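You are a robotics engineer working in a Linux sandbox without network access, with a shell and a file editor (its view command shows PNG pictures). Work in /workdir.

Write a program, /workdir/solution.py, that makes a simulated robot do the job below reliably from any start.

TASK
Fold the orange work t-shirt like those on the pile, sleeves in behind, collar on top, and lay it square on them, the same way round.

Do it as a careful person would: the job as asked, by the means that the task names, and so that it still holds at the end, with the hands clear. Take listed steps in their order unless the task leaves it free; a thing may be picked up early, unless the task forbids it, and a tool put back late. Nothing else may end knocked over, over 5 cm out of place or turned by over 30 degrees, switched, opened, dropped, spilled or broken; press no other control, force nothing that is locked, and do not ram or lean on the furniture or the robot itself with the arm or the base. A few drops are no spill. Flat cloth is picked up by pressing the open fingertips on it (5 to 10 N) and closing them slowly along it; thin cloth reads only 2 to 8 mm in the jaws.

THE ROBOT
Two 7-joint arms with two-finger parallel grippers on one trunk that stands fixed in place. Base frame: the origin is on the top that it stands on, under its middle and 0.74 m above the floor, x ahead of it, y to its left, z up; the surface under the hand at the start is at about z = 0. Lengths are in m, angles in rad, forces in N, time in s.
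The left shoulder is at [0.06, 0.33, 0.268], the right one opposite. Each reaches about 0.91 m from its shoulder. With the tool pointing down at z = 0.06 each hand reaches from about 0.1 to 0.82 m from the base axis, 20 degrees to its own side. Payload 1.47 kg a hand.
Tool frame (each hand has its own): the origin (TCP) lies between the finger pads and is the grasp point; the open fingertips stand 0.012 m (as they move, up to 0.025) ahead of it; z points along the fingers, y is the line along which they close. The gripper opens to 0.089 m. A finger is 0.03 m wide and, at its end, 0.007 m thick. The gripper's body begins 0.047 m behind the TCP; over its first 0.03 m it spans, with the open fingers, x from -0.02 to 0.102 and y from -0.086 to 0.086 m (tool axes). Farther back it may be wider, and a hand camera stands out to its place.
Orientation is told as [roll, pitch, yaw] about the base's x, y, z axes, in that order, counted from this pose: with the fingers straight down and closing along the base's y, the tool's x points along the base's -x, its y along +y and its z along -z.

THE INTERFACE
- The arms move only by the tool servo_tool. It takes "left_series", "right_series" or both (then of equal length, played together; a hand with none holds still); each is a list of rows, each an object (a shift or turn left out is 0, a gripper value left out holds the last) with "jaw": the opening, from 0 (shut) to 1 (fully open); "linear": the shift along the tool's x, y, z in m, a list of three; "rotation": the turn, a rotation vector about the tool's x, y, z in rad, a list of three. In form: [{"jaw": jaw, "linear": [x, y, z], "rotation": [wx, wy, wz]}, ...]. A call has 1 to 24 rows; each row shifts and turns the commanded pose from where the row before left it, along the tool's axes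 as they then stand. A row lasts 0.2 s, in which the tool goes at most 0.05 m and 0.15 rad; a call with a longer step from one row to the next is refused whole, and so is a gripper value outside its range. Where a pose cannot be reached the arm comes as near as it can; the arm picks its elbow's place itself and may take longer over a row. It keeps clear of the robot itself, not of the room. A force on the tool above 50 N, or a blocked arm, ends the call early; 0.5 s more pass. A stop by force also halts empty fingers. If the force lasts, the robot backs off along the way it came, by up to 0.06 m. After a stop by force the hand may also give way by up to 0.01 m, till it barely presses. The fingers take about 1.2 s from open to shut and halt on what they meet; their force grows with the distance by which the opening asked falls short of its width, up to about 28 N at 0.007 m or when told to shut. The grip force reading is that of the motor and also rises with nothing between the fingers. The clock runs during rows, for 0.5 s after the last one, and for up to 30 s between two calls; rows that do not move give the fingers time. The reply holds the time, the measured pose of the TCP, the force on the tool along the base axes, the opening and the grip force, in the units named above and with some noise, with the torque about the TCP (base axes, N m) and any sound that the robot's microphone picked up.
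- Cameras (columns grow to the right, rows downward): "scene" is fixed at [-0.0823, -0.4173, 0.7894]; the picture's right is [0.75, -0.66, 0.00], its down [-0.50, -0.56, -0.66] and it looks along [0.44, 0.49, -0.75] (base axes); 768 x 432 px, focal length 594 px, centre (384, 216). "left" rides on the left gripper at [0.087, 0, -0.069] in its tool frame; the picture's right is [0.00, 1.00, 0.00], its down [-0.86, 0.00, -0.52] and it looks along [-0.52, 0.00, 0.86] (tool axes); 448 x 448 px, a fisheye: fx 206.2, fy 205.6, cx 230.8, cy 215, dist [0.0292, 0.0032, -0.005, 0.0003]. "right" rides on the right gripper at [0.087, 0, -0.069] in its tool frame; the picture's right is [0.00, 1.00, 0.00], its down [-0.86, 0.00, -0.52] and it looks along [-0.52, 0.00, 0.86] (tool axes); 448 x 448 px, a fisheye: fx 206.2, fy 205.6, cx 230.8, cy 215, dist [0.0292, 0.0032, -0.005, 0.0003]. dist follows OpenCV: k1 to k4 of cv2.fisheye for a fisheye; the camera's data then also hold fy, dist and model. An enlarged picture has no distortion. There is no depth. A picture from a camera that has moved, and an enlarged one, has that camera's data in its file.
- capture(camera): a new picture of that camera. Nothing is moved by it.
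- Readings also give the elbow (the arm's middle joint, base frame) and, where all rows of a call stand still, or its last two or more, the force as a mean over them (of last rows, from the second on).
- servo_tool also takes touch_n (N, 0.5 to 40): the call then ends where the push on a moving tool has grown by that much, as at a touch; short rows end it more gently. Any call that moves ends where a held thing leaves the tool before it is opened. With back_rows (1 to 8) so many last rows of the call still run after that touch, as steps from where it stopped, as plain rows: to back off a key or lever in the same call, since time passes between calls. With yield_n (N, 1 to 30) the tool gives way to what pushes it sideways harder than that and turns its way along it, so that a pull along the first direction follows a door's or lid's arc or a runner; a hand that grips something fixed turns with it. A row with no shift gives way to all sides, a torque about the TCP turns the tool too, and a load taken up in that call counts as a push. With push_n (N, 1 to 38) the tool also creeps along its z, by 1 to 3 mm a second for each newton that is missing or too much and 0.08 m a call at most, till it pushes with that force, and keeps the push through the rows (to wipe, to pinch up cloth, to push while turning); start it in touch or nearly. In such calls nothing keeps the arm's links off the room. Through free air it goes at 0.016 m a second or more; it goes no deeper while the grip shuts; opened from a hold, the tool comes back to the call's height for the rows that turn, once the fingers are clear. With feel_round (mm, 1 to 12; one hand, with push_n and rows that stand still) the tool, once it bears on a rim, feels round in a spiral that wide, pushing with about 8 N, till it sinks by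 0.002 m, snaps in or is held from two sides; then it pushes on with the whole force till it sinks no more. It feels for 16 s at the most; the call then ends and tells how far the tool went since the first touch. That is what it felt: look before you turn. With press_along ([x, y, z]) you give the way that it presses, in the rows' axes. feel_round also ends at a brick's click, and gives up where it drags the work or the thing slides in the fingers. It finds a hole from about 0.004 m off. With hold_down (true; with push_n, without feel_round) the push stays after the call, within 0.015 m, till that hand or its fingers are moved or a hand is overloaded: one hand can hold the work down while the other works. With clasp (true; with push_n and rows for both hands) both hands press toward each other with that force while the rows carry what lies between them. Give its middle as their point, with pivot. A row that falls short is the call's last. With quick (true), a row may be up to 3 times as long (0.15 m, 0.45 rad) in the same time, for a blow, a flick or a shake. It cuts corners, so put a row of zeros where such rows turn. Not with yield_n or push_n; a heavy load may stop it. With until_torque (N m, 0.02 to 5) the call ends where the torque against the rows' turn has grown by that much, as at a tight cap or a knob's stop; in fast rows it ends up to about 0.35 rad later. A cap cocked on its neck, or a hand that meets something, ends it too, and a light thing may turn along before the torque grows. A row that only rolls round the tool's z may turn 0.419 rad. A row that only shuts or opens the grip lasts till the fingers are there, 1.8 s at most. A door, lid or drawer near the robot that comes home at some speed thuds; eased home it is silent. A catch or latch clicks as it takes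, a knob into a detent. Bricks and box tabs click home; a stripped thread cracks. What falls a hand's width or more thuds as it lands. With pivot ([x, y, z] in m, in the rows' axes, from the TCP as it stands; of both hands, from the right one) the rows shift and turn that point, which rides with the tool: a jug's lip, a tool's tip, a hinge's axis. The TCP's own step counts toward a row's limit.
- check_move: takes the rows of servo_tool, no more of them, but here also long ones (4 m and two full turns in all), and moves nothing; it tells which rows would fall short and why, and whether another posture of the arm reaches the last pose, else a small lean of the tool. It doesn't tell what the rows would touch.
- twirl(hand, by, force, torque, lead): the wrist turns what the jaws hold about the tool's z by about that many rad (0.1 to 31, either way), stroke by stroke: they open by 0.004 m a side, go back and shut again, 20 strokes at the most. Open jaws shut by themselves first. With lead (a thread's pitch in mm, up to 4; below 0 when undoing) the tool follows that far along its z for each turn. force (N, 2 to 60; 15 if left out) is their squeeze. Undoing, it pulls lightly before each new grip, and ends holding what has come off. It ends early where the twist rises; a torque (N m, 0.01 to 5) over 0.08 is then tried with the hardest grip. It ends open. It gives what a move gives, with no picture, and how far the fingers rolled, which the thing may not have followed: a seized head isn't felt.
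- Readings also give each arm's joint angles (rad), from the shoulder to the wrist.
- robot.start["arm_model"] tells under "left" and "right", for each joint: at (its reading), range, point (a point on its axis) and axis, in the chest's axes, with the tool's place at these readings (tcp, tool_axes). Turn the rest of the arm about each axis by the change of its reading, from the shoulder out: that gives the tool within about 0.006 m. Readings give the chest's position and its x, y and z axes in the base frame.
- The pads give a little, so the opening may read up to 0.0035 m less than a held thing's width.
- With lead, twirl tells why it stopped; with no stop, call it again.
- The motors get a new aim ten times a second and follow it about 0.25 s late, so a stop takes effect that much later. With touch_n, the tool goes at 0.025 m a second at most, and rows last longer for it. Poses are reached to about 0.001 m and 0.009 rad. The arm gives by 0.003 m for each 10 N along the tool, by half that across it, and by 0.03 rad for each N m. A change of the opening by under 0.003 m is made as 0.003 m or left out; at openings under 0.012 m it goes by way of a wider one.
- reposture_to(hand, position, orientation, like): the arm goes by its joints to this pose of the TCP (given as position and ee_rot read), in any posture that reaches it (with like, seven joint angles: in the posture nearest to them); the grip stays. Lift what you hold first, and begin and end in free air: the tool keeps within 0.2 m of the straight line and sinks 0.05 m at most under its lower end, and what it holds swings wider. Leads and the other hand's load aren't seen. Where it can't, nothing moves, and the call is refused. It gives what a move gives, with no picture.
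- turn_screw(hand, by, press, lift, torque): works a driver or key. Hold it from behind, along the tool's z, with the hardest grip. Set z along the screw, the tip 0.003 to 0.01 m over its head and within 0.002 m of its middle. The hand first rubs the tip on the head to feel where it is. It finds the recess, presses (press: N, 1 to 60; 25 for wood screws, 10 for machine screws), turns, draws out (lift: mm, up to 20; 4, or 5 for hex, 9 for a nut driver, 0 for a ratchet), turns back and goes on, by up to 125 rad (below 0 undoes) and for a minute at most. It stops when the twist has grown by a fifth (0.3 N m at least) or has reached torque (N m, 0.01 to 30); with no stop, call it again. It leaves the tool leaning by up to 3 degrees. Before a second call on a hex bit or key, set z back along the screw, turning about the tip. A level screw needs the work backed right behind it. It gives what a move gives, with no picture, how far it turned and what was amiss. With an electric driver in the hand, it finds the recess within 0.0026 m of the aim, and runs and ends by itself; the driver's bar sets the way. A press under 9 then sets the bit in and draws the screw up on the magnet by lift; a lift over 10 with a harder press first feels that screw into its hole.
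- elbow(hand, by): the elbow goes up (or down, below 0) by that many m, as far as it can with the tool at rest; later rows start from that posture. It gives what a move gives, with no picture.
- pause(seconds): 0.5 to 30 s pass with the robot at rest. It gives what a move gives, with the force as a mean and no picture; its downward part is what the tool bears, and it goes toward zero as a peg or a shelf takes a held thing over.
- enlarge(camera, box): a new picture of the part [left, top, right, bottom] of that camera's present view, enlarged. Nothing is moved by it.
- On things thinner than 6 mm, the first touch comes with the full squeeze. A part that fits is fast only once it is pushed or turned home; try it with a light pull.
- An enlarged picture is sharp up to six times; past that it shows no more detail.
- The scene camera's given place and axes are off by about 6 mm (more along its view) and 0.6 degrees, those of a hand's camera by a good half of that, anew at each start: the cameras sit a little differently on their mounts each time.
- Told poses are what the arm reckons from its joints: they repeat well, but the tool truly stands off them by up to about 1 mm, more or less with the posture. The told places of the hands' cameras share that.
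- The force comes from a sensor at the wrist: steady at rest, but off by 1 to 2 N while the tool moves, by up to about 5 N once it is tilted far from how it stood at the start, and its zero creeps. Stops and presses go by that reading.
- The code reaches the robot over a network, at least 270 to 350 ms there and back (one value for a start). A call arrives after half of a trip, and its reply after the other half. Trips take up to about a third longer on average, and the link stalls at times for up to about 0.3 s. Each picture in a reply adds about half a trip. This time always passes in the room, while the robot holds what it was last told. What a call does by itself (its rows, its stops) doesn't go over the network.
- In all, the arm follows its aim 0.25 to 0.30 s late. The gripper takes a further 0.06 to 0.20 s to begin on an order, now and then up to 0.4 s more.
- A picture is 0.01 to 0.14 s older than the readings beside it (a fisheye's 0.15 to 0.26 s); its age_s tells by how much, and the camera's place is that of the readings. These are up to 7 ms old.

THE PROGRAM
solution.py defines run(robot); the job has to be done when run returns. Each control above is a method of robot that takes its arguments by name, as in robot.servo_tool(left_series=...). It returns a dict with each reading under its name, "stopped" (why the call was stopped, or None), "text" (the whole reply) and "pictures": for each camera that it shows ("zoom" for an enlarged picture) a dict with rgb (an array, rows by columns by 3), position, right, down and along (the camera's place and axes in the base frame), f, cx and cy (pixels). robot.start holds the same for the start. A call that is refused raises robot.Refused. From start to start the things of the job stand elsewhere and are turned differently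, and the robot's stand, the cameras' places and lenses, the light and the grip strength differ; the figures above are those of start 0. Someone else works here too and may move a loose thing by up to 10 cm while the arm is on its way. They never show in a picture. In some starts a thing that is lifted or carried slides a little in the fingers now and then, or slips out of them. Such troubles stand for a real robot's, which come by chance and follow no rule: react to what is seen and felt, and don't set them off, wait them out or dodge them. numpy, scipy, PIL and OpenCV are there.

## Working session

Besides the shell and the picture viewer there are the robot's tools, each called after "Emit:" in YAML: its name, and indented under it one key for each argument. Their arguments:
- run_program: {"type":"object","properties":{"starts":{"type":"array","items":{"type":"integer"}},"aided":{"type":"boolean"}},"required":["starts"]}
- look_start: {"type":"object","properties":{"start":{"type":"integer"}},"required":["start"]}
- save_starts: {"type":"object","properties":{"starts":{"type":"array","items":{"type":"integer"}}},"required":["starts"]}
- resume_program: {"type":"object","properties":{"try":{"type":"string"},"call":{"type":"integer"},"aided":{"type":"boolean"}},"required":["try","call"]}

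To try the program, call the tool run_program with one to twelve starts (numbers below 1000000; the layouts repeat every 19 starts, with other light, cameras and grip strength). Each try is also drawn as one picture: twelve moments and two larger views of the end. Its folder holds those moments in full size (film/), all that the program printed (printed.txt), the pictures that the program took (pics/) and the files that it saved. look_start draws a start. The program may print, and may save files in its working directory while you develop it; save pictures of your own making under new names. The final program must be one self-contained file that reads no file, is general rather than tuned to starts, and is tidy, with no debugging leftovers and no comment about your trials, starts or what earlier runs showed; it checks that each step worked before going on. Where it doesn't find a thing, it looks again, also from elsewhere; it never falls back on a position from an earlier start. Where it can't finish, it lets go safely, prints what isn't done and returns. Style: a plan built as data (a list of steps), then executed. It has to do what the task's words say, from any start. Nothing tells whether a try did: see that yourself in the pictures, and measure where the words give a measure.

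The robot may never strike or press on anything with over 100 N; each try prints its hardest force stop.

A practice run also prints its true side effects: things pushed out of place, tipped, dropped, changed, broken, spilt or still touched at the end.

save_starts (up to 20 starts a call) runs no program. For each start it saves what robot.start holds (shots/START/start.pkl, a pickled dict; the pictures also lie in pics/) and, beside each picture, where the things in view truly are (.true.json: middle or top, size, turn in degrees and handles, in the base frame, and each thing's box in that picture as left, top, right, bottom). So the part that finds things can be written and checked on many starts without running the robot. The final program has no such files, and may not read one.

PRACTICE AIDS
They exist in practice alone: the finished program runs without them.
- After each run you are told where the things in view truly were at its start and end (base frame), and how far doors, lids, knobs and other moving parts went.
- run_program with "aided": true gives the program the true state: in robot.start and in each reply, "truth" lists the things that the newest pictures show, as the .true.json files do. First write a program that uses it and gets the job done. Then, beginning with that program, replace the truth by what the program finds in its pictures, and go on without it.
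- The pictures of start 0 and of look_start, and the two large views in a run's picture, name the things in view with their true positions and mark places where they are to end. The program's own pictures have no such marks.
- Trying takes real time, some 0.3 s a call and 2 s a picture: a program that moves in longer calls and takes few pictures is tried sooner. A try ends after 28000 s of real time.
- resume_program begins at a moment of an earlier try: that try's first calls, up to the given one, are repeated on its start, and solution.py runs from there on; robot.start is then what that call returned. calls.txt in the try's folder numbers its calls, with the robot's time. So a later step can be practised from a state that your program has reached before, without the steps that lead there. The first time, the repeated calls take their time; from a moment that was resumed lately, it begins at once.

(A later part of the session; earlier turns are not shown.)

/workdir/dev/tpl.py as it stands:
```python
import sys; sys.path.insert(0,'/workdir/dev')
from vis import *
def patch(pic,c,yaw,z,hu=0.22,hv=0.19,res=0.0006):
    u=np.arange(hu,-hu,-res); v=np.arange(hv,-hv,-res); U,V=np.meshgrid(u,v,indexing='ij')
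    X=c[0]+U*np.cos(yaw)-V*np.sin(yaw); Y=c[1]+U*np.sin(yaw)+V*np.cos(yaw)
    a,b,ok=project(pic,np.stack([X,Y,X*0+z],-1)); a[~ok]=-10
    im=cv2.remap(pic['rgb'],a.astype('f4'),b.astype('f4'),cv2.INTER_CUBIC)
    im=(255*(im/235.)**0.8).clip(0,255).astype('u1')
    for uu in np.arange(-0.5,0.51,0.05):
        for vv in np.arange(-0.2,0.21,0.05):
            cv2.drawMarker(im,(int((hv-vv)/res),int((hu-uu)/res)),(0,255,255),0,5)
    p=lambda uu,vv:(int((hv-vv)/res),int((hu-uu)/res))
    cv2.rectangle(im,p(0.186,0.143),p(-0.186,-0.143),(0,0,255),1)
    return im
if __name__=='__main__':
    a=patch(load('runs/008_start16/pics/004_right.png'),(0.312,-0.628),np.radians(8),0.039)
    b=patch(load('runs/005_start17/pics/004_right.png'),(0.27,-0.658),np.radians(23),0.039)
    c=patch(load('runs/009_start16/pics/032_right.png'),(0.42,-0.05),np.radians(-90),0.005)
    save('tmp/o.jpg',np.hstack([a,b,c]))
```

View /workdir/tmp/a.jpg

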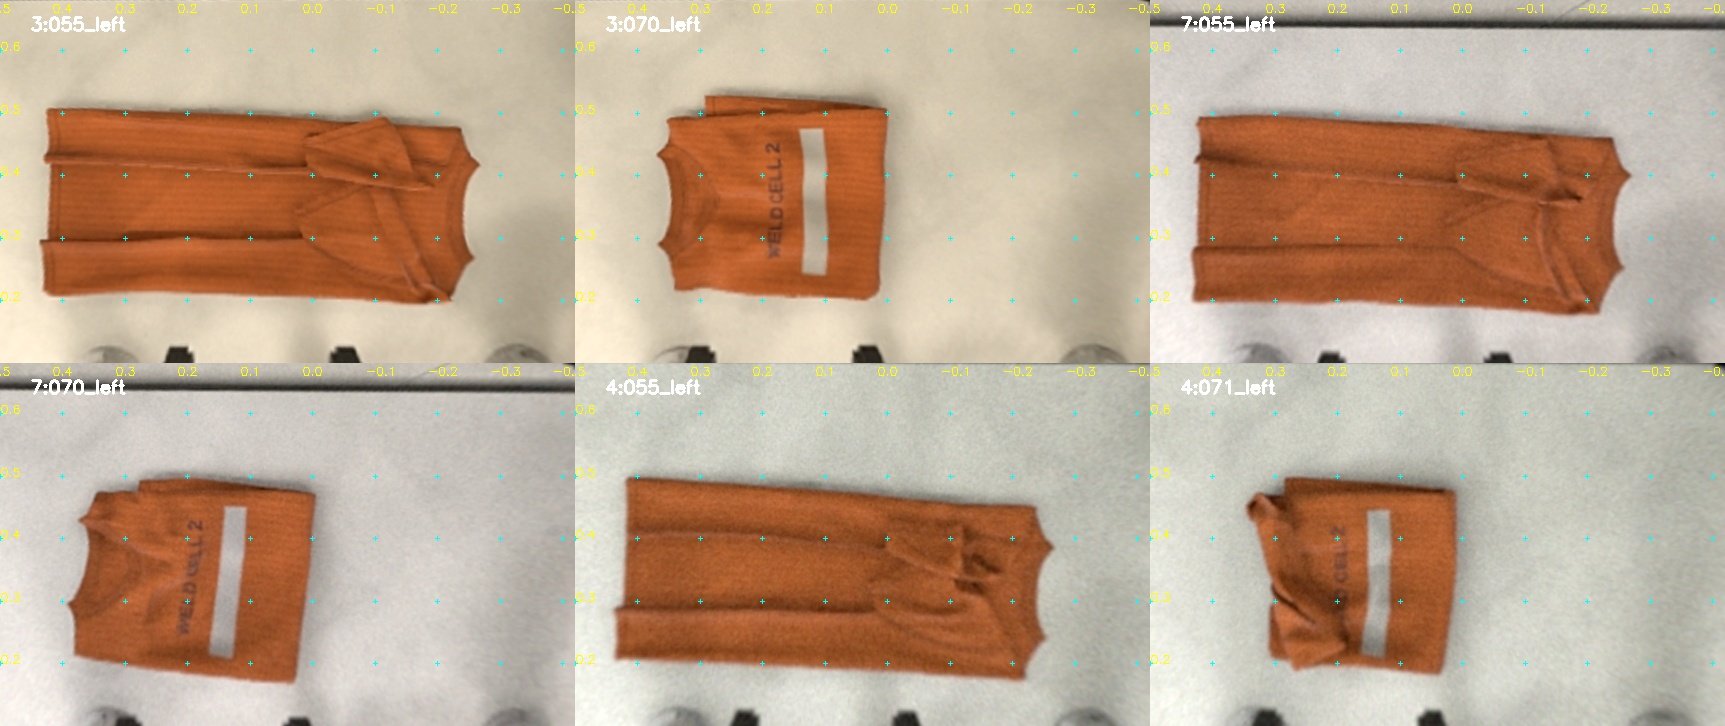

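View /workdir/tmp/b.jpg

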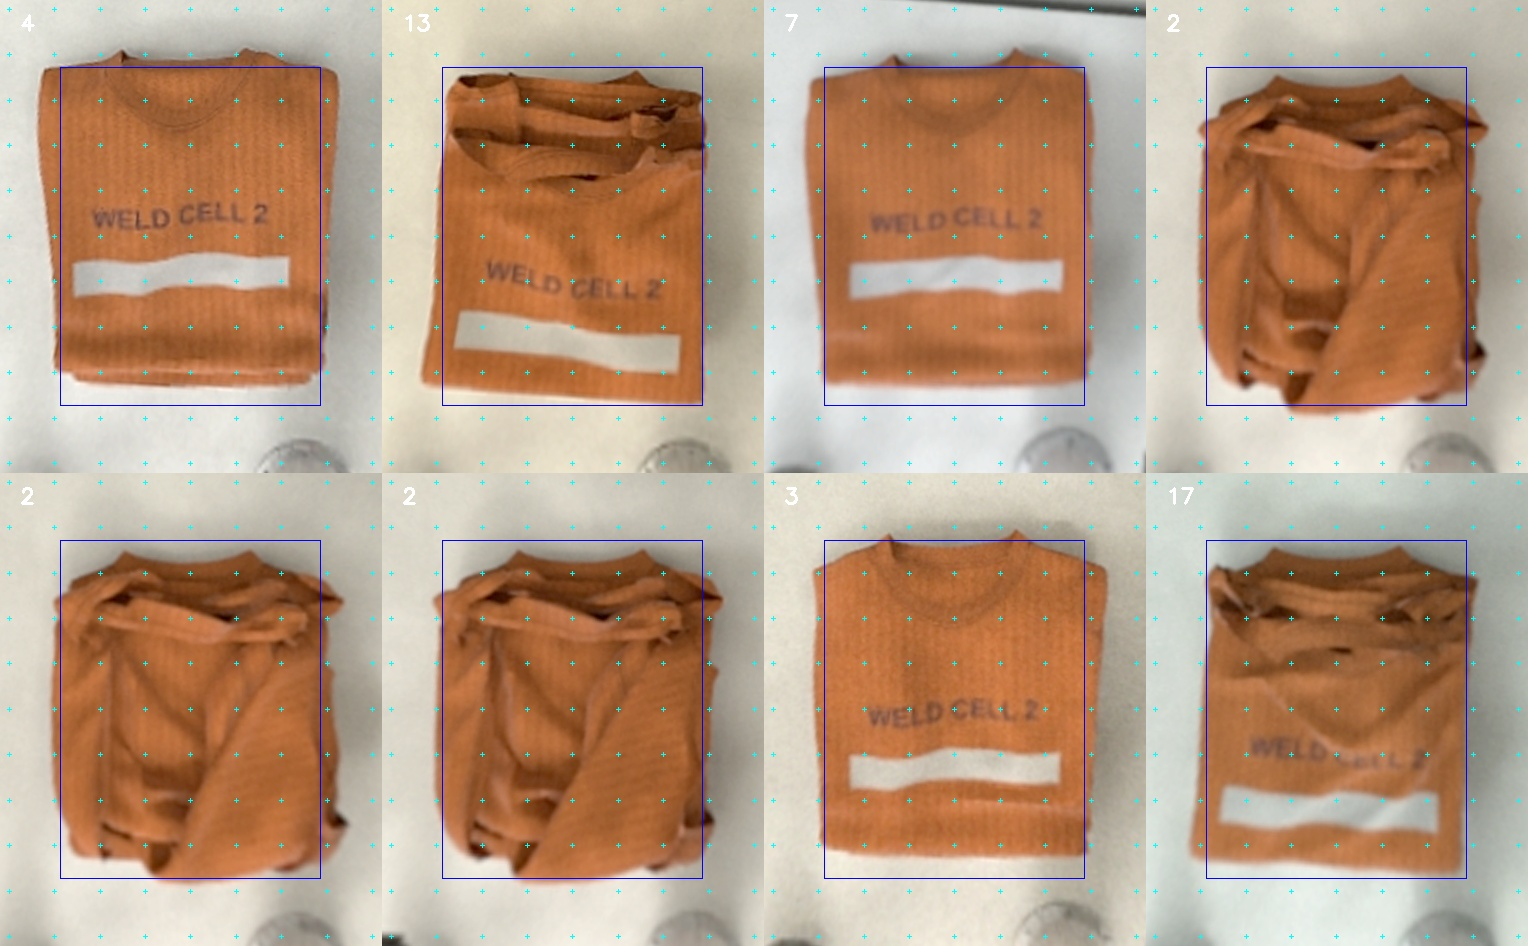

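```bash
cd /workdir; python3 dev/sel.py raw 024 4 left,right "side_views|_peek.*fold_onto_pile:716" 0,1,2,3 3 7 4; cp tmp/o.jpg tmp/a.jpg; python3 dev/sel.py raw 024 2 scene "_peek.*fold_onto" 0,1 3 7; cp tmp/o.jpg tmp/b.jpg; ls runs/024_start3 runs/024_start3/film; tail -30 runs/024_start3/printed.txt
```

```text
runs/024_start3:
calls.txt
film
film.png
log.txt
pics
printed.txt
solution.py

runs/024_start3/film:
00_0s.png
01_18s.png
02_35s.png
03_54s.png
04_76s.png
05_93s.png
06_117s.png
07_132s.png
08_160s.png
09_190s.png
10_206s.png
11_230s.png
variant 10 {'apex': 0.26, 'stretch': 0.006, 'near': 0.205, 'far_z': 0.455}
```

View /workdir/tmp/a.jpg

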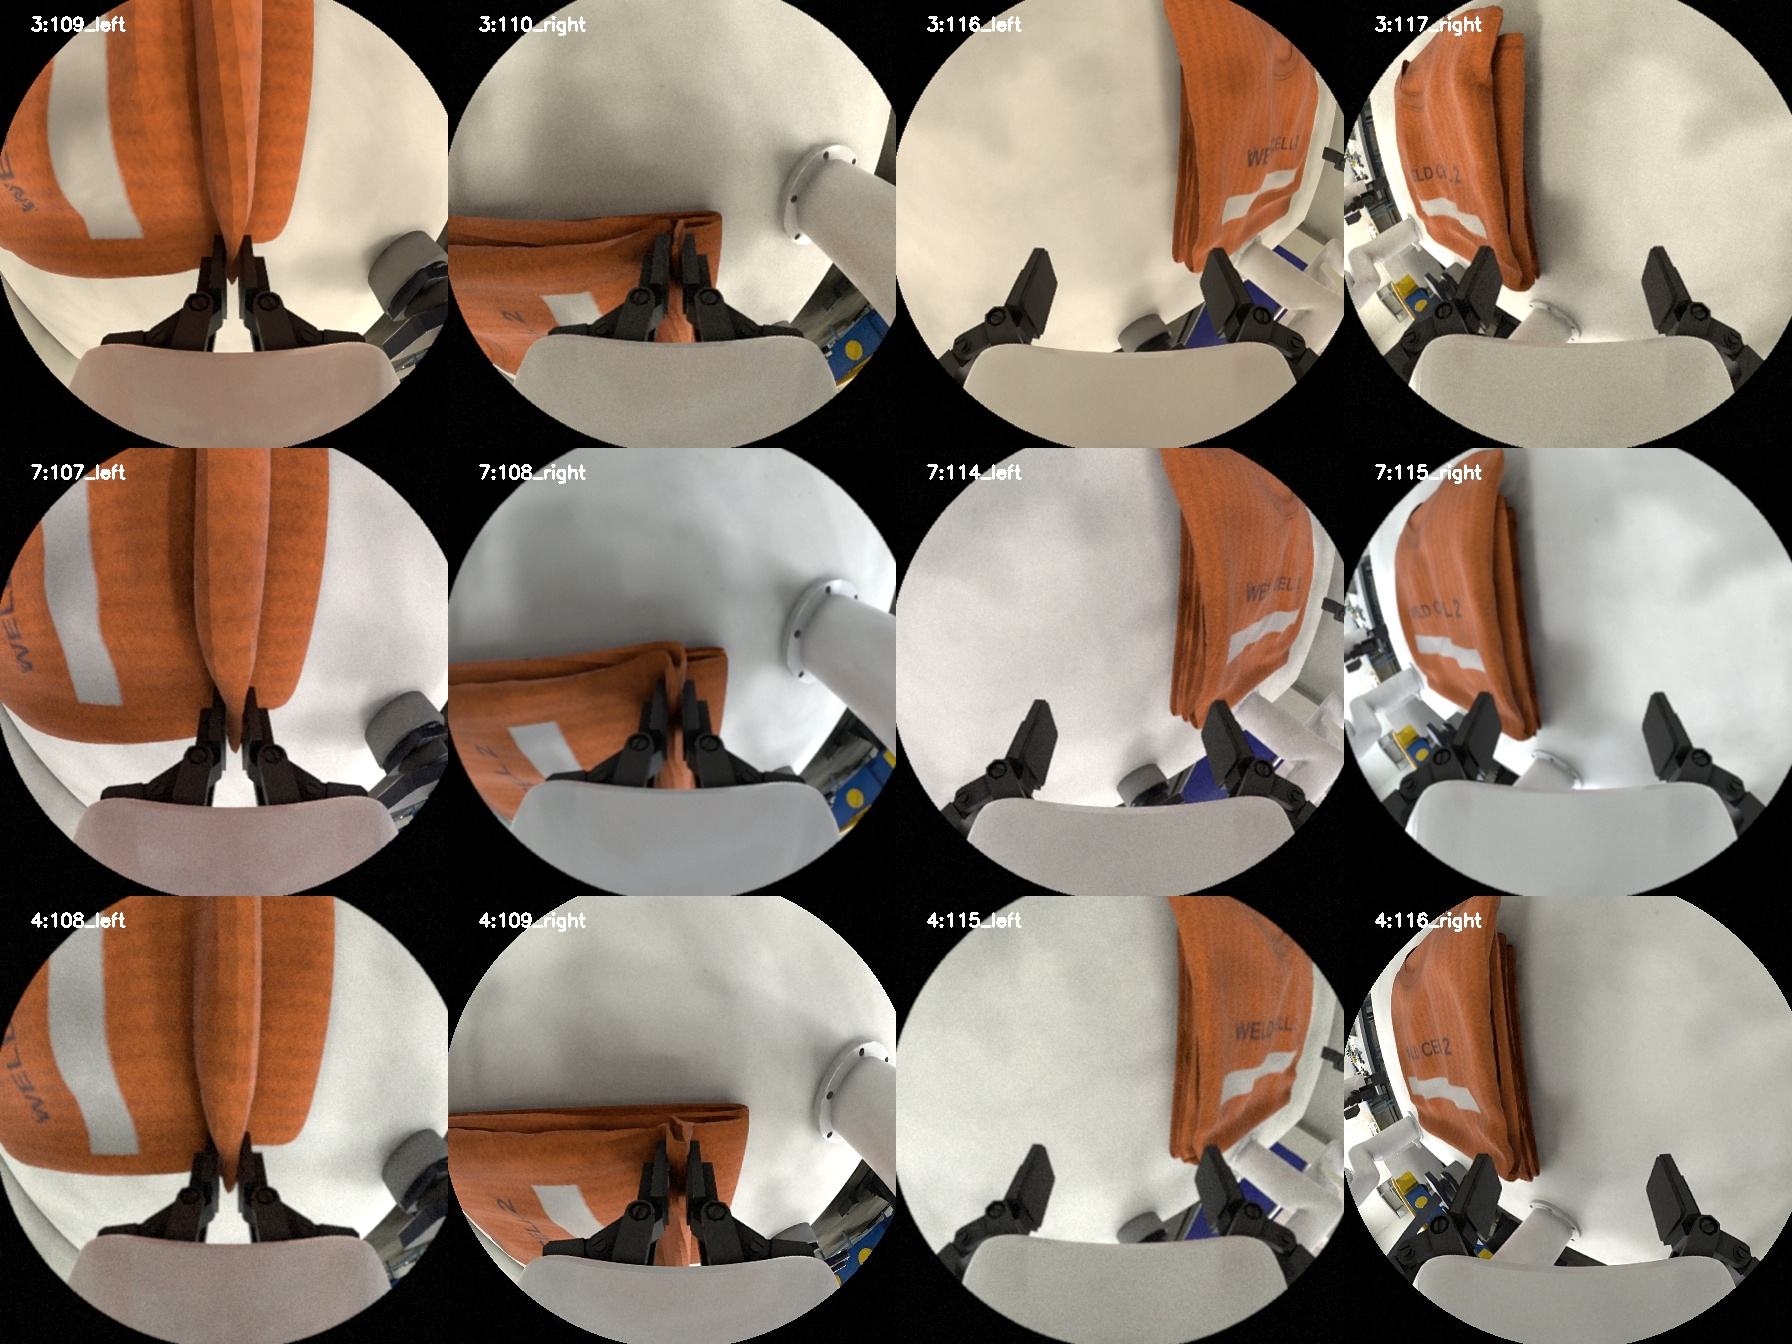

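View /workdir/tmp/b.jpg

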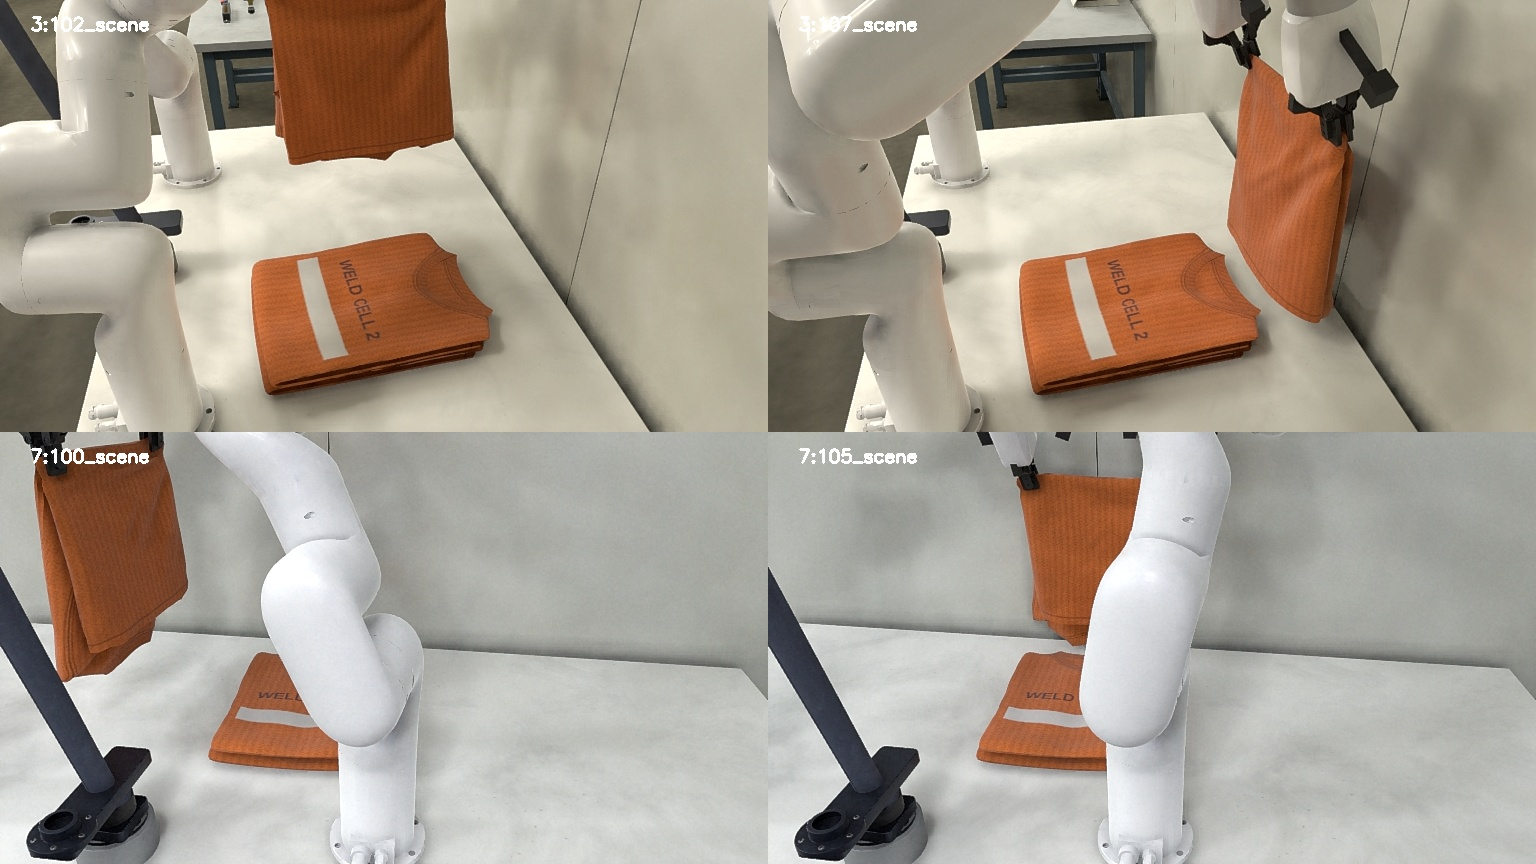

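```bash
cd /workdir; for s in 5 11 18 9 8; do echo "--- $s"; cat runs/024_start$s/printed.txt; tail -8 runs/024_start$s/log.txt | cut -c1-330; done; echo; for s in 3 4 7; do echo "--- $s"; grep -A2 "fold_collar" runs/024_start$s/log.txt | grep -v PIC | cut -c1-200 | tail -22; done
```

```text
--- 5
variant 1 {'how': 'v'}
Not done: fold it in half (stopped in row 22 (left hand): the arm was blocked (arm near the other arm); the commanded pose is now the measured one)
PIC left 10 _peek:805/fold_collar:614 | [] | [([[0.284, 0.421, 0.019], [0.427, 0.405, 0.023], [0.439, -0.123, 0.014], [0.356, -0.127, 0.021]], [0.329, -0.242, 0.033], 0.053)]
PIC right 5 _peek:805/fold_collar:614 | [] | [([[0.284, 0.421, 0.019], [0.427, 0.405, 0.023], [0.439, -0.123, 0.014], [0.356, -0.127, 0.021]], [0.329, -0.242, 0.033], 0.053)]
== fold_collar:627/fold_in_half:663 t=125.3 real 1499 
    l [0.4367, -0.3334, 0.0536] F [-6.3, 1.4, 0.1] M [0.04, 0.19, -0.07] w 0.006 15.0 q [0.83, 1.12, 0.44, 0.97, -0.49, 0.85, -0.36]
    r [0.1989, -0.3101, 0.0552] F [7.2, -0.6, -1.1] M [-0.07, -0.04, -0.02] w 0.0072 13.1 q [0.91, -0.83, -1.0, 3.03, -0.7, 1.19, -0.86]
== fold_collar:628/fold_in_half:663 t=130.5 real 1638 STOPPED stopped in row 22 (left hand): the arm was blocked (arm near the other arm); the commanded pose is now the measured one
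    l [0.4615, 0.2441, 0.0853] F [-2.7, 0.0, -0.1] M [0.02, 0.09, -0.02] w 0.0056 14.0 q [-0.17, 0.05, 0.38, 2.44, -0.02, 0.66, -1.39]
    r [0.2194, 0.2595, 0.084] F [3.3, -0.2, -1.4] M [-0.05, 0.0, 0.0] w 0.0067 13.4 q [1.58, 0.66, -0.34, 1.57, 0.24, 0.97, -0.36]
--- 11
variant 4 {'how': 'v', 'pitch': 0.5, 'inn': 0.016, 'gapn': 0.04, 'far_z': 0.49}
Not done: fold it in half (stopped in row 21 (left hand): the arm was blocked (arm near the other arm); the commanded pose is now the measured one)
PIC right 5 _peek:805/fold_collar:614 | [] | [([[0.276, 0.432, 0.019], [0.467, 0.431, 0.018], [0.453, -0.114, 0.021], [0.356, -0.124, 0.019]], [0.32, -0.229, 0.032], 0.048)]
== fold_collar:627/fold_in_half:663 t=120.0 real 1576 
    l [0.4523, -0.3217, 0.0547] F [-4.7, 1.0, -0.4] M [-0.08, 0.08, -0.01] w 0.0059 14.9 q [0.76, 1.14, 0.54, 0.96, -0.6, 0.89, -0.35]
    r [0.1935, -0.3068, 0.054] F [4.1, 0.2, 0.0] M [0.0, -0.17, 0.02] w 0.0049 24.9 q [0.93, -0.84, -0.99, 3.04, -0.69, 1.19, -0.83]
== fold_collar:628/fold_in_half:663 t=125.7 real 1689 STOPPED stopped in row 21 (left hand): the arm was blocked (arm near the other arm); the commanded pose is now the measured one
    l [0.4757, 0.2345, 0.095] F [-2.0, -0.7, -0.2] M [0.04, 0.01, -0.02] w 0.0059 14.5 q [0.06, 0.09, 0.0, 2.38, 0.63, 0.77, -2.03]
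    r [0.2156, 0.2472, 0.0906] F [2.0, -0.4, -1.3] M [-0.02, 0.01, 0.03] w 0.0049 25.1 q [1.49, 1.05, -0.34, 0.85, 0.18, 1.69, -0.29]
NOTE right hand out of reach, approached as far as the arm can: row 21 (row 21: the arm is stretched; short by 0.028 m and 0.052 rad)
--- 18
variant 7 {'how': 'v', 'pitch': 0.3, 'apex': 0.15, 'land': (0.2, 0.36), 'arc': 0.95}
Not done: fold it in half (the right hand did not get there)
PIC right 5 _peek:805/fold_collar:614 | [([0.21, -0.596, 0.009], -5.0), ([0.204, -0.596, 0.029], -2.0)] | [([[0.285, 0.42, 0.018], [0.41, 0.408, 0.014], [0.423, -0.137, 0.013], [0.367, -0.138, 0.007]], [0.31, -0.25, 0.019], 0.052)]
== fold_collar:627/fold_in_half:663 t=121.2 real 1533 
    l [0.4358, -0.3409, 0.0538] F [-4.3, 1.3, 0.5] M [0.01, 0.14, -0.01] w 0.0044 23.6 q [0.77, 1.18, 0.59, 0.94, -0.67, 0.88, -0.3]
    r [0.1882, -0.3214, 0.0551] F [3.7, -0.1, -0.1] M [-0.03, -0.19, -0.02] w 0.0064 12.7 q [0.88, -0.89, -1.07, 3.02, -0.73, 1.26, -0.89]
== fold_collar:628/fold_in_half:663 t=127.0 real 1668 
    l [0.4647, 0.2882, 0.0579] F [-1.5, -0.7, 1.0] M [0.05, 0.03, 0.02] w 0.0039 23.9 q [0.08, 0.13, -0.08, 2.44, 0.53, 0.65, -2.05]
    r [0.2167, 0.298, 0.0643] F [1.7, -0.5, -0.1] M [-0.01, -0.03, 0.02] w 0.006 11.7 q [1.42, 1.3, -0.33, 0.44, 0.25, 1.72, -0.24]
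NOTE right hand out of reach, approached as far as the arm can: row 21 (row 21: the arm is stretched; short by 0.009 m and 0.0 rad)
--- 9
variant 9 {'hem_y': 0.36, 'vn': 0.02, 'spine_v': 0.018, 'arc': 0.95}
Not done: fold it in half (stopped in row 11 (left hand): the arm was blocked (arm near the other arm); the commanded pose is now the measured one)
    l [0.4255, -0.3468, 0.0562] F [-0.5, 0.7, -0.5] M [0.02, 0.1, -0.04] w 0.0036 27.7 q [0.8, 1.15, 0.55, 0.96, -0.64, 0.85, 1.28]
    r [0.1788, -0.328, 0.0547] F [1.1, 0.5, -0.1] M [-0.04, -0.07, 0.01] w 0.0036 28.0 q [0.46, -0.62, -0.57, 3.07, -0.35, 1.1, 0.34]
== fold_collar:628/fold_in_half:663 t=129.5 real 1738 
    l [0.4454, 0.0196, 0.2009] F [-0.2, 0.1, -0.8] M [-0.05, 0.0, -0.01] w 0.0036 28.5 q [-0.04, 0.14, 0.76, 1.99, -0.11, 1.04, 0.71]
    r [0.1986, 0.0394, 0.1988] F [0.0, -0.1, -0.6] M [-0.03, -0.01, 0.01] w 0.0036 28.5 q [1.02, -0.22, 0.18, 2.35, 0.04, 1.0, 1.23]
== fold_collar:628/fold_in_half:663 t=132.8 real 1795 STOPPED stopped in row 11 (left hand): the arm was blocked (arm near the other arm); the commanded pose is now the measured one
    l [0.4582, 0.2651, 0.0769] F [0.1, 0.5, -0.5] M [-0.1, 0.04, -0.01] w 0.0036 28.2 q [-0.31, 0.05, 0.47, 2.48, -0.04, 0.62, 0.14]
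    r [0.211, 0.2825, 0.0723] F [0.2, -0.6, -2.3] M [0.03, 0.04, 0.01] w 0.0036 27.7 q [1.2, 0.73, 0.17, 1.45, -0.14, 0.98, 1.46]
--- 8
variant 2 {'mode': 'hem', 'hem_y': 0.33, 'near': 0.195, 'slant': 0.03}
Not done: fold the sides in, onto the pile (the left hand did not get there)
    l [0.2024, 0.068, 0.0487] F [0.2, 0.1, 0.0] M [0.02, -0.01, -0.01] w 0.0084 27.1 q [0.14, -0.32, 1.04, 2.83, 0.54, 0.54, 0.59]
PINCH {'left': ([0.203, 0.064], 'fix 0.000', [0.128, 0.026]), 'right': ([0.439, 0.04], 'fix 0.000', [0.129, 0.263])}
PIC left 16 _peek:805/fold_onto_pile:696 | [([0.372, -0.171, 0.029], 4.0), ([0.375, -0.166, 0.009], 3.0)] | [([[0.251, 0.033, 0.024], [0.436, 0.041, 0.054], [0.399, 0.121, 0.014], [0.395, 0.107, 0.005]], [0.321, 0.027, 0.02], 0.073)]
PIC right 11 _peek:805/fold_onto_pile:696 | [([0.372, -0.171, 0.029], 4.0), ([0.375, -0.166, 0.009], 3.0)] | [([[0.251, 0.033, 0.024], [0.436, 0.04, 0.054], [0.399, 0.121, 0.014], [0.395, 0.107, 0.005]], [0.321, 0.027, 0.02], 0.073)]
== fold_onto_pile:705/<module>:74 t=222.9 real 2814 
    l [0.2127, 0.1617, 0.2675] F [1.2, 0.1, -1.0] M [-0.03, 0.05, -0.01] w 0.0084 26.5 q [0.26, -0.93, 0.38, 2.58, 0.3, 1.52, 0.36]
    r [0.4519, 0.1178, 0.2332] F [-0.6, 0.2, -0.5] M [-0.06, 0.08, 0.0] w 0.0067 21.3 q [3.06, -1.03, -1.56, 1.49, -1.07, 1.55, 1.52]
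NOTE right hand out of reach, approached as far as the arm can: row 7 (row 7: joint 1 at its end (1 is at the shoulder); short by 0.035 m and 0.017 rad)

--- 3
== fold_collar:627/fold_in_half:663 t=124.5 real 1659 
    l [0.4527, -0.338, 0.055] F [-1.7, 0.0, 0.3] M [0.16, 0.04, 0.02] w 0.0027 24.1 q [0.82, 1.13, 0.42, 0.97, -0.51, 0.78, 1.22]
    r [0.2121, -0.3231, 0.0545] F [1.5, -0.7, 0.2] M [0.11, -0.06, -0.02] w 0.0027 24.3 q [0.49, -0.62, -0.56, 3.06, -0.39, 0.98, 0.36]
== fold_collar:628/fold_in_half:663 t=128.2 real 1740 
    l [0.4651, 0.025, 0.2607] F [-0.7, -0.4, 0.2] M [0.05, -0.04, 0.0] w 0.0027 24.1 q [0.18, 0.11, 0.5, 1.83, -0.06, 1.21, 0.66]
    r [0.223, 0.0404, 0.2586] F [0.3, 0.1, -0.7] M [-0.04, -0.05, 0.01] w 0.0027 23.9 q [1.01, -0.24, 0.13, 2.2, 0.04, 1.18, 1.15]
== fold_collar:628/fold_in_half:663 t=131.6 real 1802 
    l [0.4754, 0.3063, 0.0411] F [-0.6, 0.3, 2.5] M [0.01, 0.0, 0.01] w 0.0027 24.0 q [-0.13, 0.18, 0.18, 2.45, -0.07, 0.52, 0.08]
    r [0.232, 0.322, 0.0387] F [1.3, 0.5, 1.5] M [-0.06, -0.02, 0.04] w 0.0027 24.1 q [1.23, 0.94, 0.13, 1.19, -0.13, 1.02, 1.4]
== let_go:341/fold_collar:630 t=138.1 real 1861 
    l [0.4193, 0.1708, 0.4404] F [-0.4, -0.2, 0.5] M [0.02, -0.07, 0.0] w 0.0399 0.1 q [-0.09, -0.25, 0.41, 1.66, 0.1, 1.7, 0.33]
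    r [0.4198, -0.2502, 0.2994] F [0.0, 0.2, 0.0] M [-0.03, 0.0, 0.0] w 0.0396 0.1 q [0.75, -0.42, -0.44, 2.2, -0.18, 1.33, 0.39]
--- 4
== fold_collar:627/fold_in_half:663 t=120.5 real 1567 
    l [0.4204, -0.3353, 0.0546] F [-1.0, 0.5, 0.2] M [0.06, 0.12, -0.04] w 0.0036 28.3 q [0.82, 1.12, 0.5, 0.99, -0.56, 0.88, 1.25]
    r [0.1952, -0.3177, 0.0555] F [1.3, -0.2, 0.4] M [0.05, -0.07, -0.03] w 0.0036 27.9 q [0.53, -0.65, -0.57, 3.07, -0.38, 1.05, 0.43]
== fold_collar:628/fold_in_half:663 t=124.7 real 1654 
    l [0.4403, 0.025, 0.1993] F [-0.3, 0.0, -0.3] M [-0.02, 0.03, -0.02] w 0.0036 27.6 q [0.03, 0.11, 0.67, 2.02, -0.08, 1.03, 0.68]
    r [0.2118, 0.0426, 0.2006] F [0.3, -0.5, 0.2] M [0.04, -0.01, 0.0] w 0.0036 28.4 q [1.08, -0.19, 0.1, 2.33, 0.02, 1.01, 1.22]
== fold_collar:628/fold_in_half:663 t=128.0 real 1720 
    l [0.4551, 0.305, 0.0401] F [-0.5, 1.0, 1.3] M [-0.04, 0.04, -0.03] w 0.0036 28.2 q [-0.26, 0.13, 0.32, 2.52, -0.1, 0.49, 0.08]
    r [0.2258, 0.3224, 0.0413] F [0.3, -0.1, 2.1] M [0.04, -0.04, 0.0] w 0.0036 28.3 q [1.26, 0.92, 0.1, 1.2, -0.1, 1.02, 1.42]
== let_go:341/fold_collar:630 t=135.3 real 1814 
    l [0.4195, 0.1689, 0.4385] F [0.1, 0.1, -0.1] M [-0.01, 0.03, 0.0] w 0.0405 0.0 q [-0.22, -0.26, 0.52, 1.66, 0.12, 1.71, 0.3]
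    r [0.4189, -0.2491, 0.3005] F [0.0, -0.3, 0.4] M [0.05, 0.01, -0.01] w 0.0396 0.0 q [0.78, -0.43, -0.46, 2.2, -0.19, 1.33, 0.4]
--- 7
== fold_collar:627/fold_in_half:663 t=127.3 real 1731 
    l [0.4381, -0.3387, 0.0537] F [-2.7, 0.7, -0.1] M [0.07, 0.06, -0.01] w 0.0052 27.5 q [0.82, 1.14, 0.46, 0.94, -0.53, 0.85, 1.23]
    r [0.1944, -0.3136, 0.0549] F [2.0, 0.1, -0.6] M [-0.01, -0.15, 0.01] w 0.006 21.4 q [0.52, -0.62, -0.52, 3.07, -0.33, 1.03, 0.4]
== fold_collar:628/fold_in_half:663 t=133.1 real 1845 
    l [0.463, 0.2959, 0.04] F [0.1, 1.4, 3.3] M [-0.05, 0.09, -0.04] w 0.0052 27.7 q [-0.13, 0.15, 0.2, 2.49, -0.07, 0.49, 0.1]
    r [0.2161, 0.3209, 0.0419] F [0.1, 0.9, 2.8] M [-0.14, -0.08, 0.02] w 0.006 21.2 q [1.26, 0.91, 0.12, 1.24, -0.11, 1.0, 1.42]
== let_go:341/fold_collar:630 t=140.3 real 1917 
    l [0.4203, 0.1694, 0.4385] F [0.1, 0.2, -0.1] M [-0.03, 0.02, 0.0] w 0.0404 0.1 q [-0.09, -0.24, 0.42, 1.66, 0.1, 1.7, 0.33]
    r [0.4191, -0.2489, 0.2997] F [-0.3, 0.2, -0.5] M [-0.04, -0.04, 0.01] w 0.04 0.0 q [0.76, -0.43, -0.45, 2.2, -0.19, 1.33, 0.39]
```

```bash
cd /workdir; cat dev/mock4.py; cat dev/kin.py; cat dev/mock3.py | head -80; grep -h NOTE runs/*/log.txt | sed 's/[0-9.]\+/N/g' | sort | uniq -c | sort -rn | head -20
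```

```text
# geometry-only mock: stage 1 from a recorded run, later views synthetic
import sys; sys.path.insert(0,'/workdir/dev')
from mock3 import *
def poly(sol,origin,angle,pts):
    f=sol.Frame(origin,angle); P=np.array([f.world(*p) for p in pts+pts[:1]])
    run=np.r_[0,np.cumsum(np.linalg.norm(np.diff(P,axis=0),axis=1))]; t=np.arange(0,run[-1],0.002)
    f.outline=np.stack([np.interp(t,run,P[:,k]) for k in (0,1)],1); return f
def reach2(m):
    arms={h:kin.Arm(h,m.start) for h in ('left','right')}; q={h:np.array(m.start[h+'_joint angles']) for h in arms}; bad={}
    offs=[(0.125,0,-0.07),(0,0.086,-0.06),(0,-0.086,-0.06),(0.102,0.03,-0.05),(0.102,-0.03,-0.05),(0,0,0),(0,0,-0.15),(0,0,-0.27)]
    for c,P in m.trace:
        pts={h:np.array([p+R@np.array(o) for o in offs]) for h,(p,R) in P.items()}
        gap=np.linalg.norm(pts['left'][:,None]-pts['right'][None],axis=2).min()
        for h,(p,R) in P.items():
            q[h],e=arms[h].ik(p,R,q[h]); far=pts[h][:,0].max()
            if e>0.003 or far>0.648 or abs(q[h][6])>2.95 or gap<0.1: bad.setdefault((c,m.names[c],h),[]).append((p.round(2).tolist(),round(e,3),round(far,3),round(q[h][6],1),round(gap,2)))
    for k,v in bad.items(): print('  REACH',k,len(v),str(max(v,key=lambda t:t[1]+t[2]+abs(t[3])/100-t[4]/10)).replace('np.float64',''))
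class M4(M):
    def servo_tool(s,**k):
        s.names[s.calls]='/'.join(f.function for f in inspect.stack() if 'solution' in f.filename and f.function not in('servo_tool','play','move','run','_p','g'))
        return super().servo_tool(**k)
    def capture(s,camera):
        if (camera,kind([f.function for f in inspect.stack()])) in s.q and not any(f.function=='see_back' for f in inspect.stack()): return super().capture(camera)
        r=s.reply(); r['pictures']={camera:s.start['pictures'][camera]}; return r
if __name__=='__main__':
    run,n='017',5
    for v in sys.argv[1:] or ['0']:
        m=M4(n,[]); m.q={}; m.names={}
        for p in sel.pics(run,n): m.q.setdefault((p['cam'],kind([p['where']])),[]).append(p['file'])
        sol=solution(); sol.KEYS={(0,0,0,0):int(v)}; sol.share_of_cloth=lambda *a,**k:0.5
        sol.find_folded=lambda pic,near:poly(sol,(0.245,0.18),-np.pi/2,[(0.18,0),(0.18,0.37),(-0.11,0.37),(-0.11,0.28),(-0.16,0.27),(-0.18,0.215),(-0.18,0.065),(-0.15,0)]) if near[1]>0.15 else poly(sol,(sol.T['near'],sol.T['hem_y']-0.31),-np.pi/2,[(-0.31,0),(0.335,0),(0.36,0.065),(0.34,0.14),(0.36,0.215),(0.3,0.36),(0.15,0.38),(-0.31,0.38)])
        ff=sol.find_front
        def front(pic,h,near,within=0.2):
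            if h==0.012: return poly(sol,(0.385,0.125),np.pi/2,[(-0.117,0.14),(-0.117,-0.24),(0.19,-0.24),(0.245,-0.07),(0.225,0),(0.245,0.07),(0.22,0.14)])
            return ff(pic,h,near,within)
        sol.find_front=front
        sol.Arms.width=lambda s,h:0.009
        sol.run(m); print('calls',m.calls,'time',m.t); reach2(m)
import numpy as np, pickle
from scipy.spatial.transform import Rotation as Rot
from scipy.optimize import least_squares
DOWN = np.diag([-1.0, 1.0, -1.0])
def rot(roll=0.0, pitch=0.0, yaw=0.0):
    return Rot.from_euler("xyz", [roll, pitch, yaw]).as_matrix() @ DOWN
S = pickle.load(open('/workdir/shots/1/start.pkl','rb'))
def rod(a, t):
    K = np.array([[0,-a[2],a[1]],[a[2],0,-a[0]],[-a[1],a[0],0]])
    return np.eye(3) + np.sin(t)*K + (1-np.cos(t))*K@K
class Arm:
    def __init__(s, h, start=S):
        m = start['arm_model'][h]; c = np.array(start['chest position'])
        s.at = np.array(m['at']); s.rng = np.array(m['range']); s.pt = np.array(m['point'])+c; s.ax = np.array(m['axis']); s.ax/=np.linalg.norm(s.ax,axis=1)[:,None]
        s.tcp = np.array(m['tcp'])+c; s.R = Rot.from_matrix(np.array(m['tool_axes'])).as_matrix()
    def fk(s, q):
        R, t = np.eye(3), np.zeros(3); pts=[]; axs=[]
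        for i in range(7):
            pts.append(R@s.pt[i]+t); axs.append(R@s.ax[i])
            Q = rod(s.ax[i], q[i]-s.at[i]); t = t + R@(s.pt[i]-Q@s.pt[i]); R = R@Q
        return R@s.tcp+t, R@s.R, np.array(pts), np.array(axs)
    def ik(s, p, R, q0, it=100):
        q = np.array(q0, float)
        for _ in range(it):
            P, Q, pts, axs = s.fk(q)
            e = np.r_[p-P, 0.3*Rot.from_matrix(R@Q.T).as_rotvec()]
            if np.linalg.norm(e) < 3e-4: break
            J = np.vstack([np.cross(axs, P-pts).T, 0.3*axs.T])
            dq = J.T@np.linalg.solve(J@J.T+4e-4*np.eye(6), e)
            dq *= min(1, 0.3/np.abs(dq).max())
            q = np.clip(q+dq, s.rng[:,0], s.rng[:,1])
        return q, np.linalg.norm(e)
if __name__ == '__main__':
    np.set_printoptions(precision=3, suppress=True, linewidth=200)
    for h in ('left','right'):
        a = Arm(h); print(h, a.fk(np.zeros(7))); print(a.fk(a.at)[:2], S['arm_model'][h]['tool_axes'])
import sys; sys.path.insert(0,'/workdir/dev')
from mock2 import *
import sel, inspect
def kind(names):
    for k in ('_peek','pinch','see_shirt','see_stripe'):
        if any(k in n for n in names): return k
    return 'other'
class M(Mock):
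    def capture(s,camera):
        r=s.reply(); s.t+=0.5; k=kind([f.function for f in inspect.stack()])
        if k=='_peek' or camera=='scene': r['pictures']={camera:s.start['pictures'][camera]}; return r
        q=s.q[camera,k]; r['pictures']={camera:vis.load(q.pop(0) if len(q)>1 else q[0])}; return r
if __name__=='__main__':
    run,n=sys.argv[1],int(sys.argv[2])
    for v in sys.argv[3:] or ['0']:
        m=M(n,[]); m.q={}
        for p in sel.pics(run,n): m.q.setdefault((p['cam'],kind([p['where']])),[]).append(p['file'])
        sol=solution(); sol.KEYS={(0,0,0,0):int(v)}
        t=time.process_time(); sol.run(m); print('calls',m.calls,'time',m.t,'cpu',time.process_time()-t); reach(m,m.start)
      4 NOTE ['left hand out of reach, approached as far as the arm can: row N (row N: the arm is stretched; short by N m and N rad)']
      3 NOTE right hand out of reach, approached as far as the arm can: row N (row N: joint N at its end (N is at the shoulder); short by N m and N rad)
      2 NOTE right hand out of reach, approached as far as the arm can: row N (row N: the arm is stretched; short by N m and N rad)
      2 NOTE left hand out of reach, approached as far as the arm can: row N (row N: the arm would meet the other arm; short by N m and N rad)
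      2 NOTE left hand out of reach, approached as far as the arm can: row N (row N: joint N at its end (N is at the shoulder); short by N m and N rad)
      2 NOTE ['right hand out of reach, approached as far as the arm can: row N (row N: the arm would meet the other arm; short by N m and N rad)']
      2 NOTE ['left hand out of reach, approached as far as the arm can: row N (row N: the arm would meet the other arm; short by N m and N rad)']
      1 NOTE left hand out of reach, approached as far as the arm can: row N (row N: the arm is stretched; short by N m and N rad)
      1 NOTE ['right hand out of reach, approached as far as the arm can: row N (row N: the arm is stretched; short by N m and N rad)']
      1 NOTE ["right hand out of reach, approached as far as the arm can: row N (row N: the arm would meet the robot's body; short by N m and N rad)"]
```

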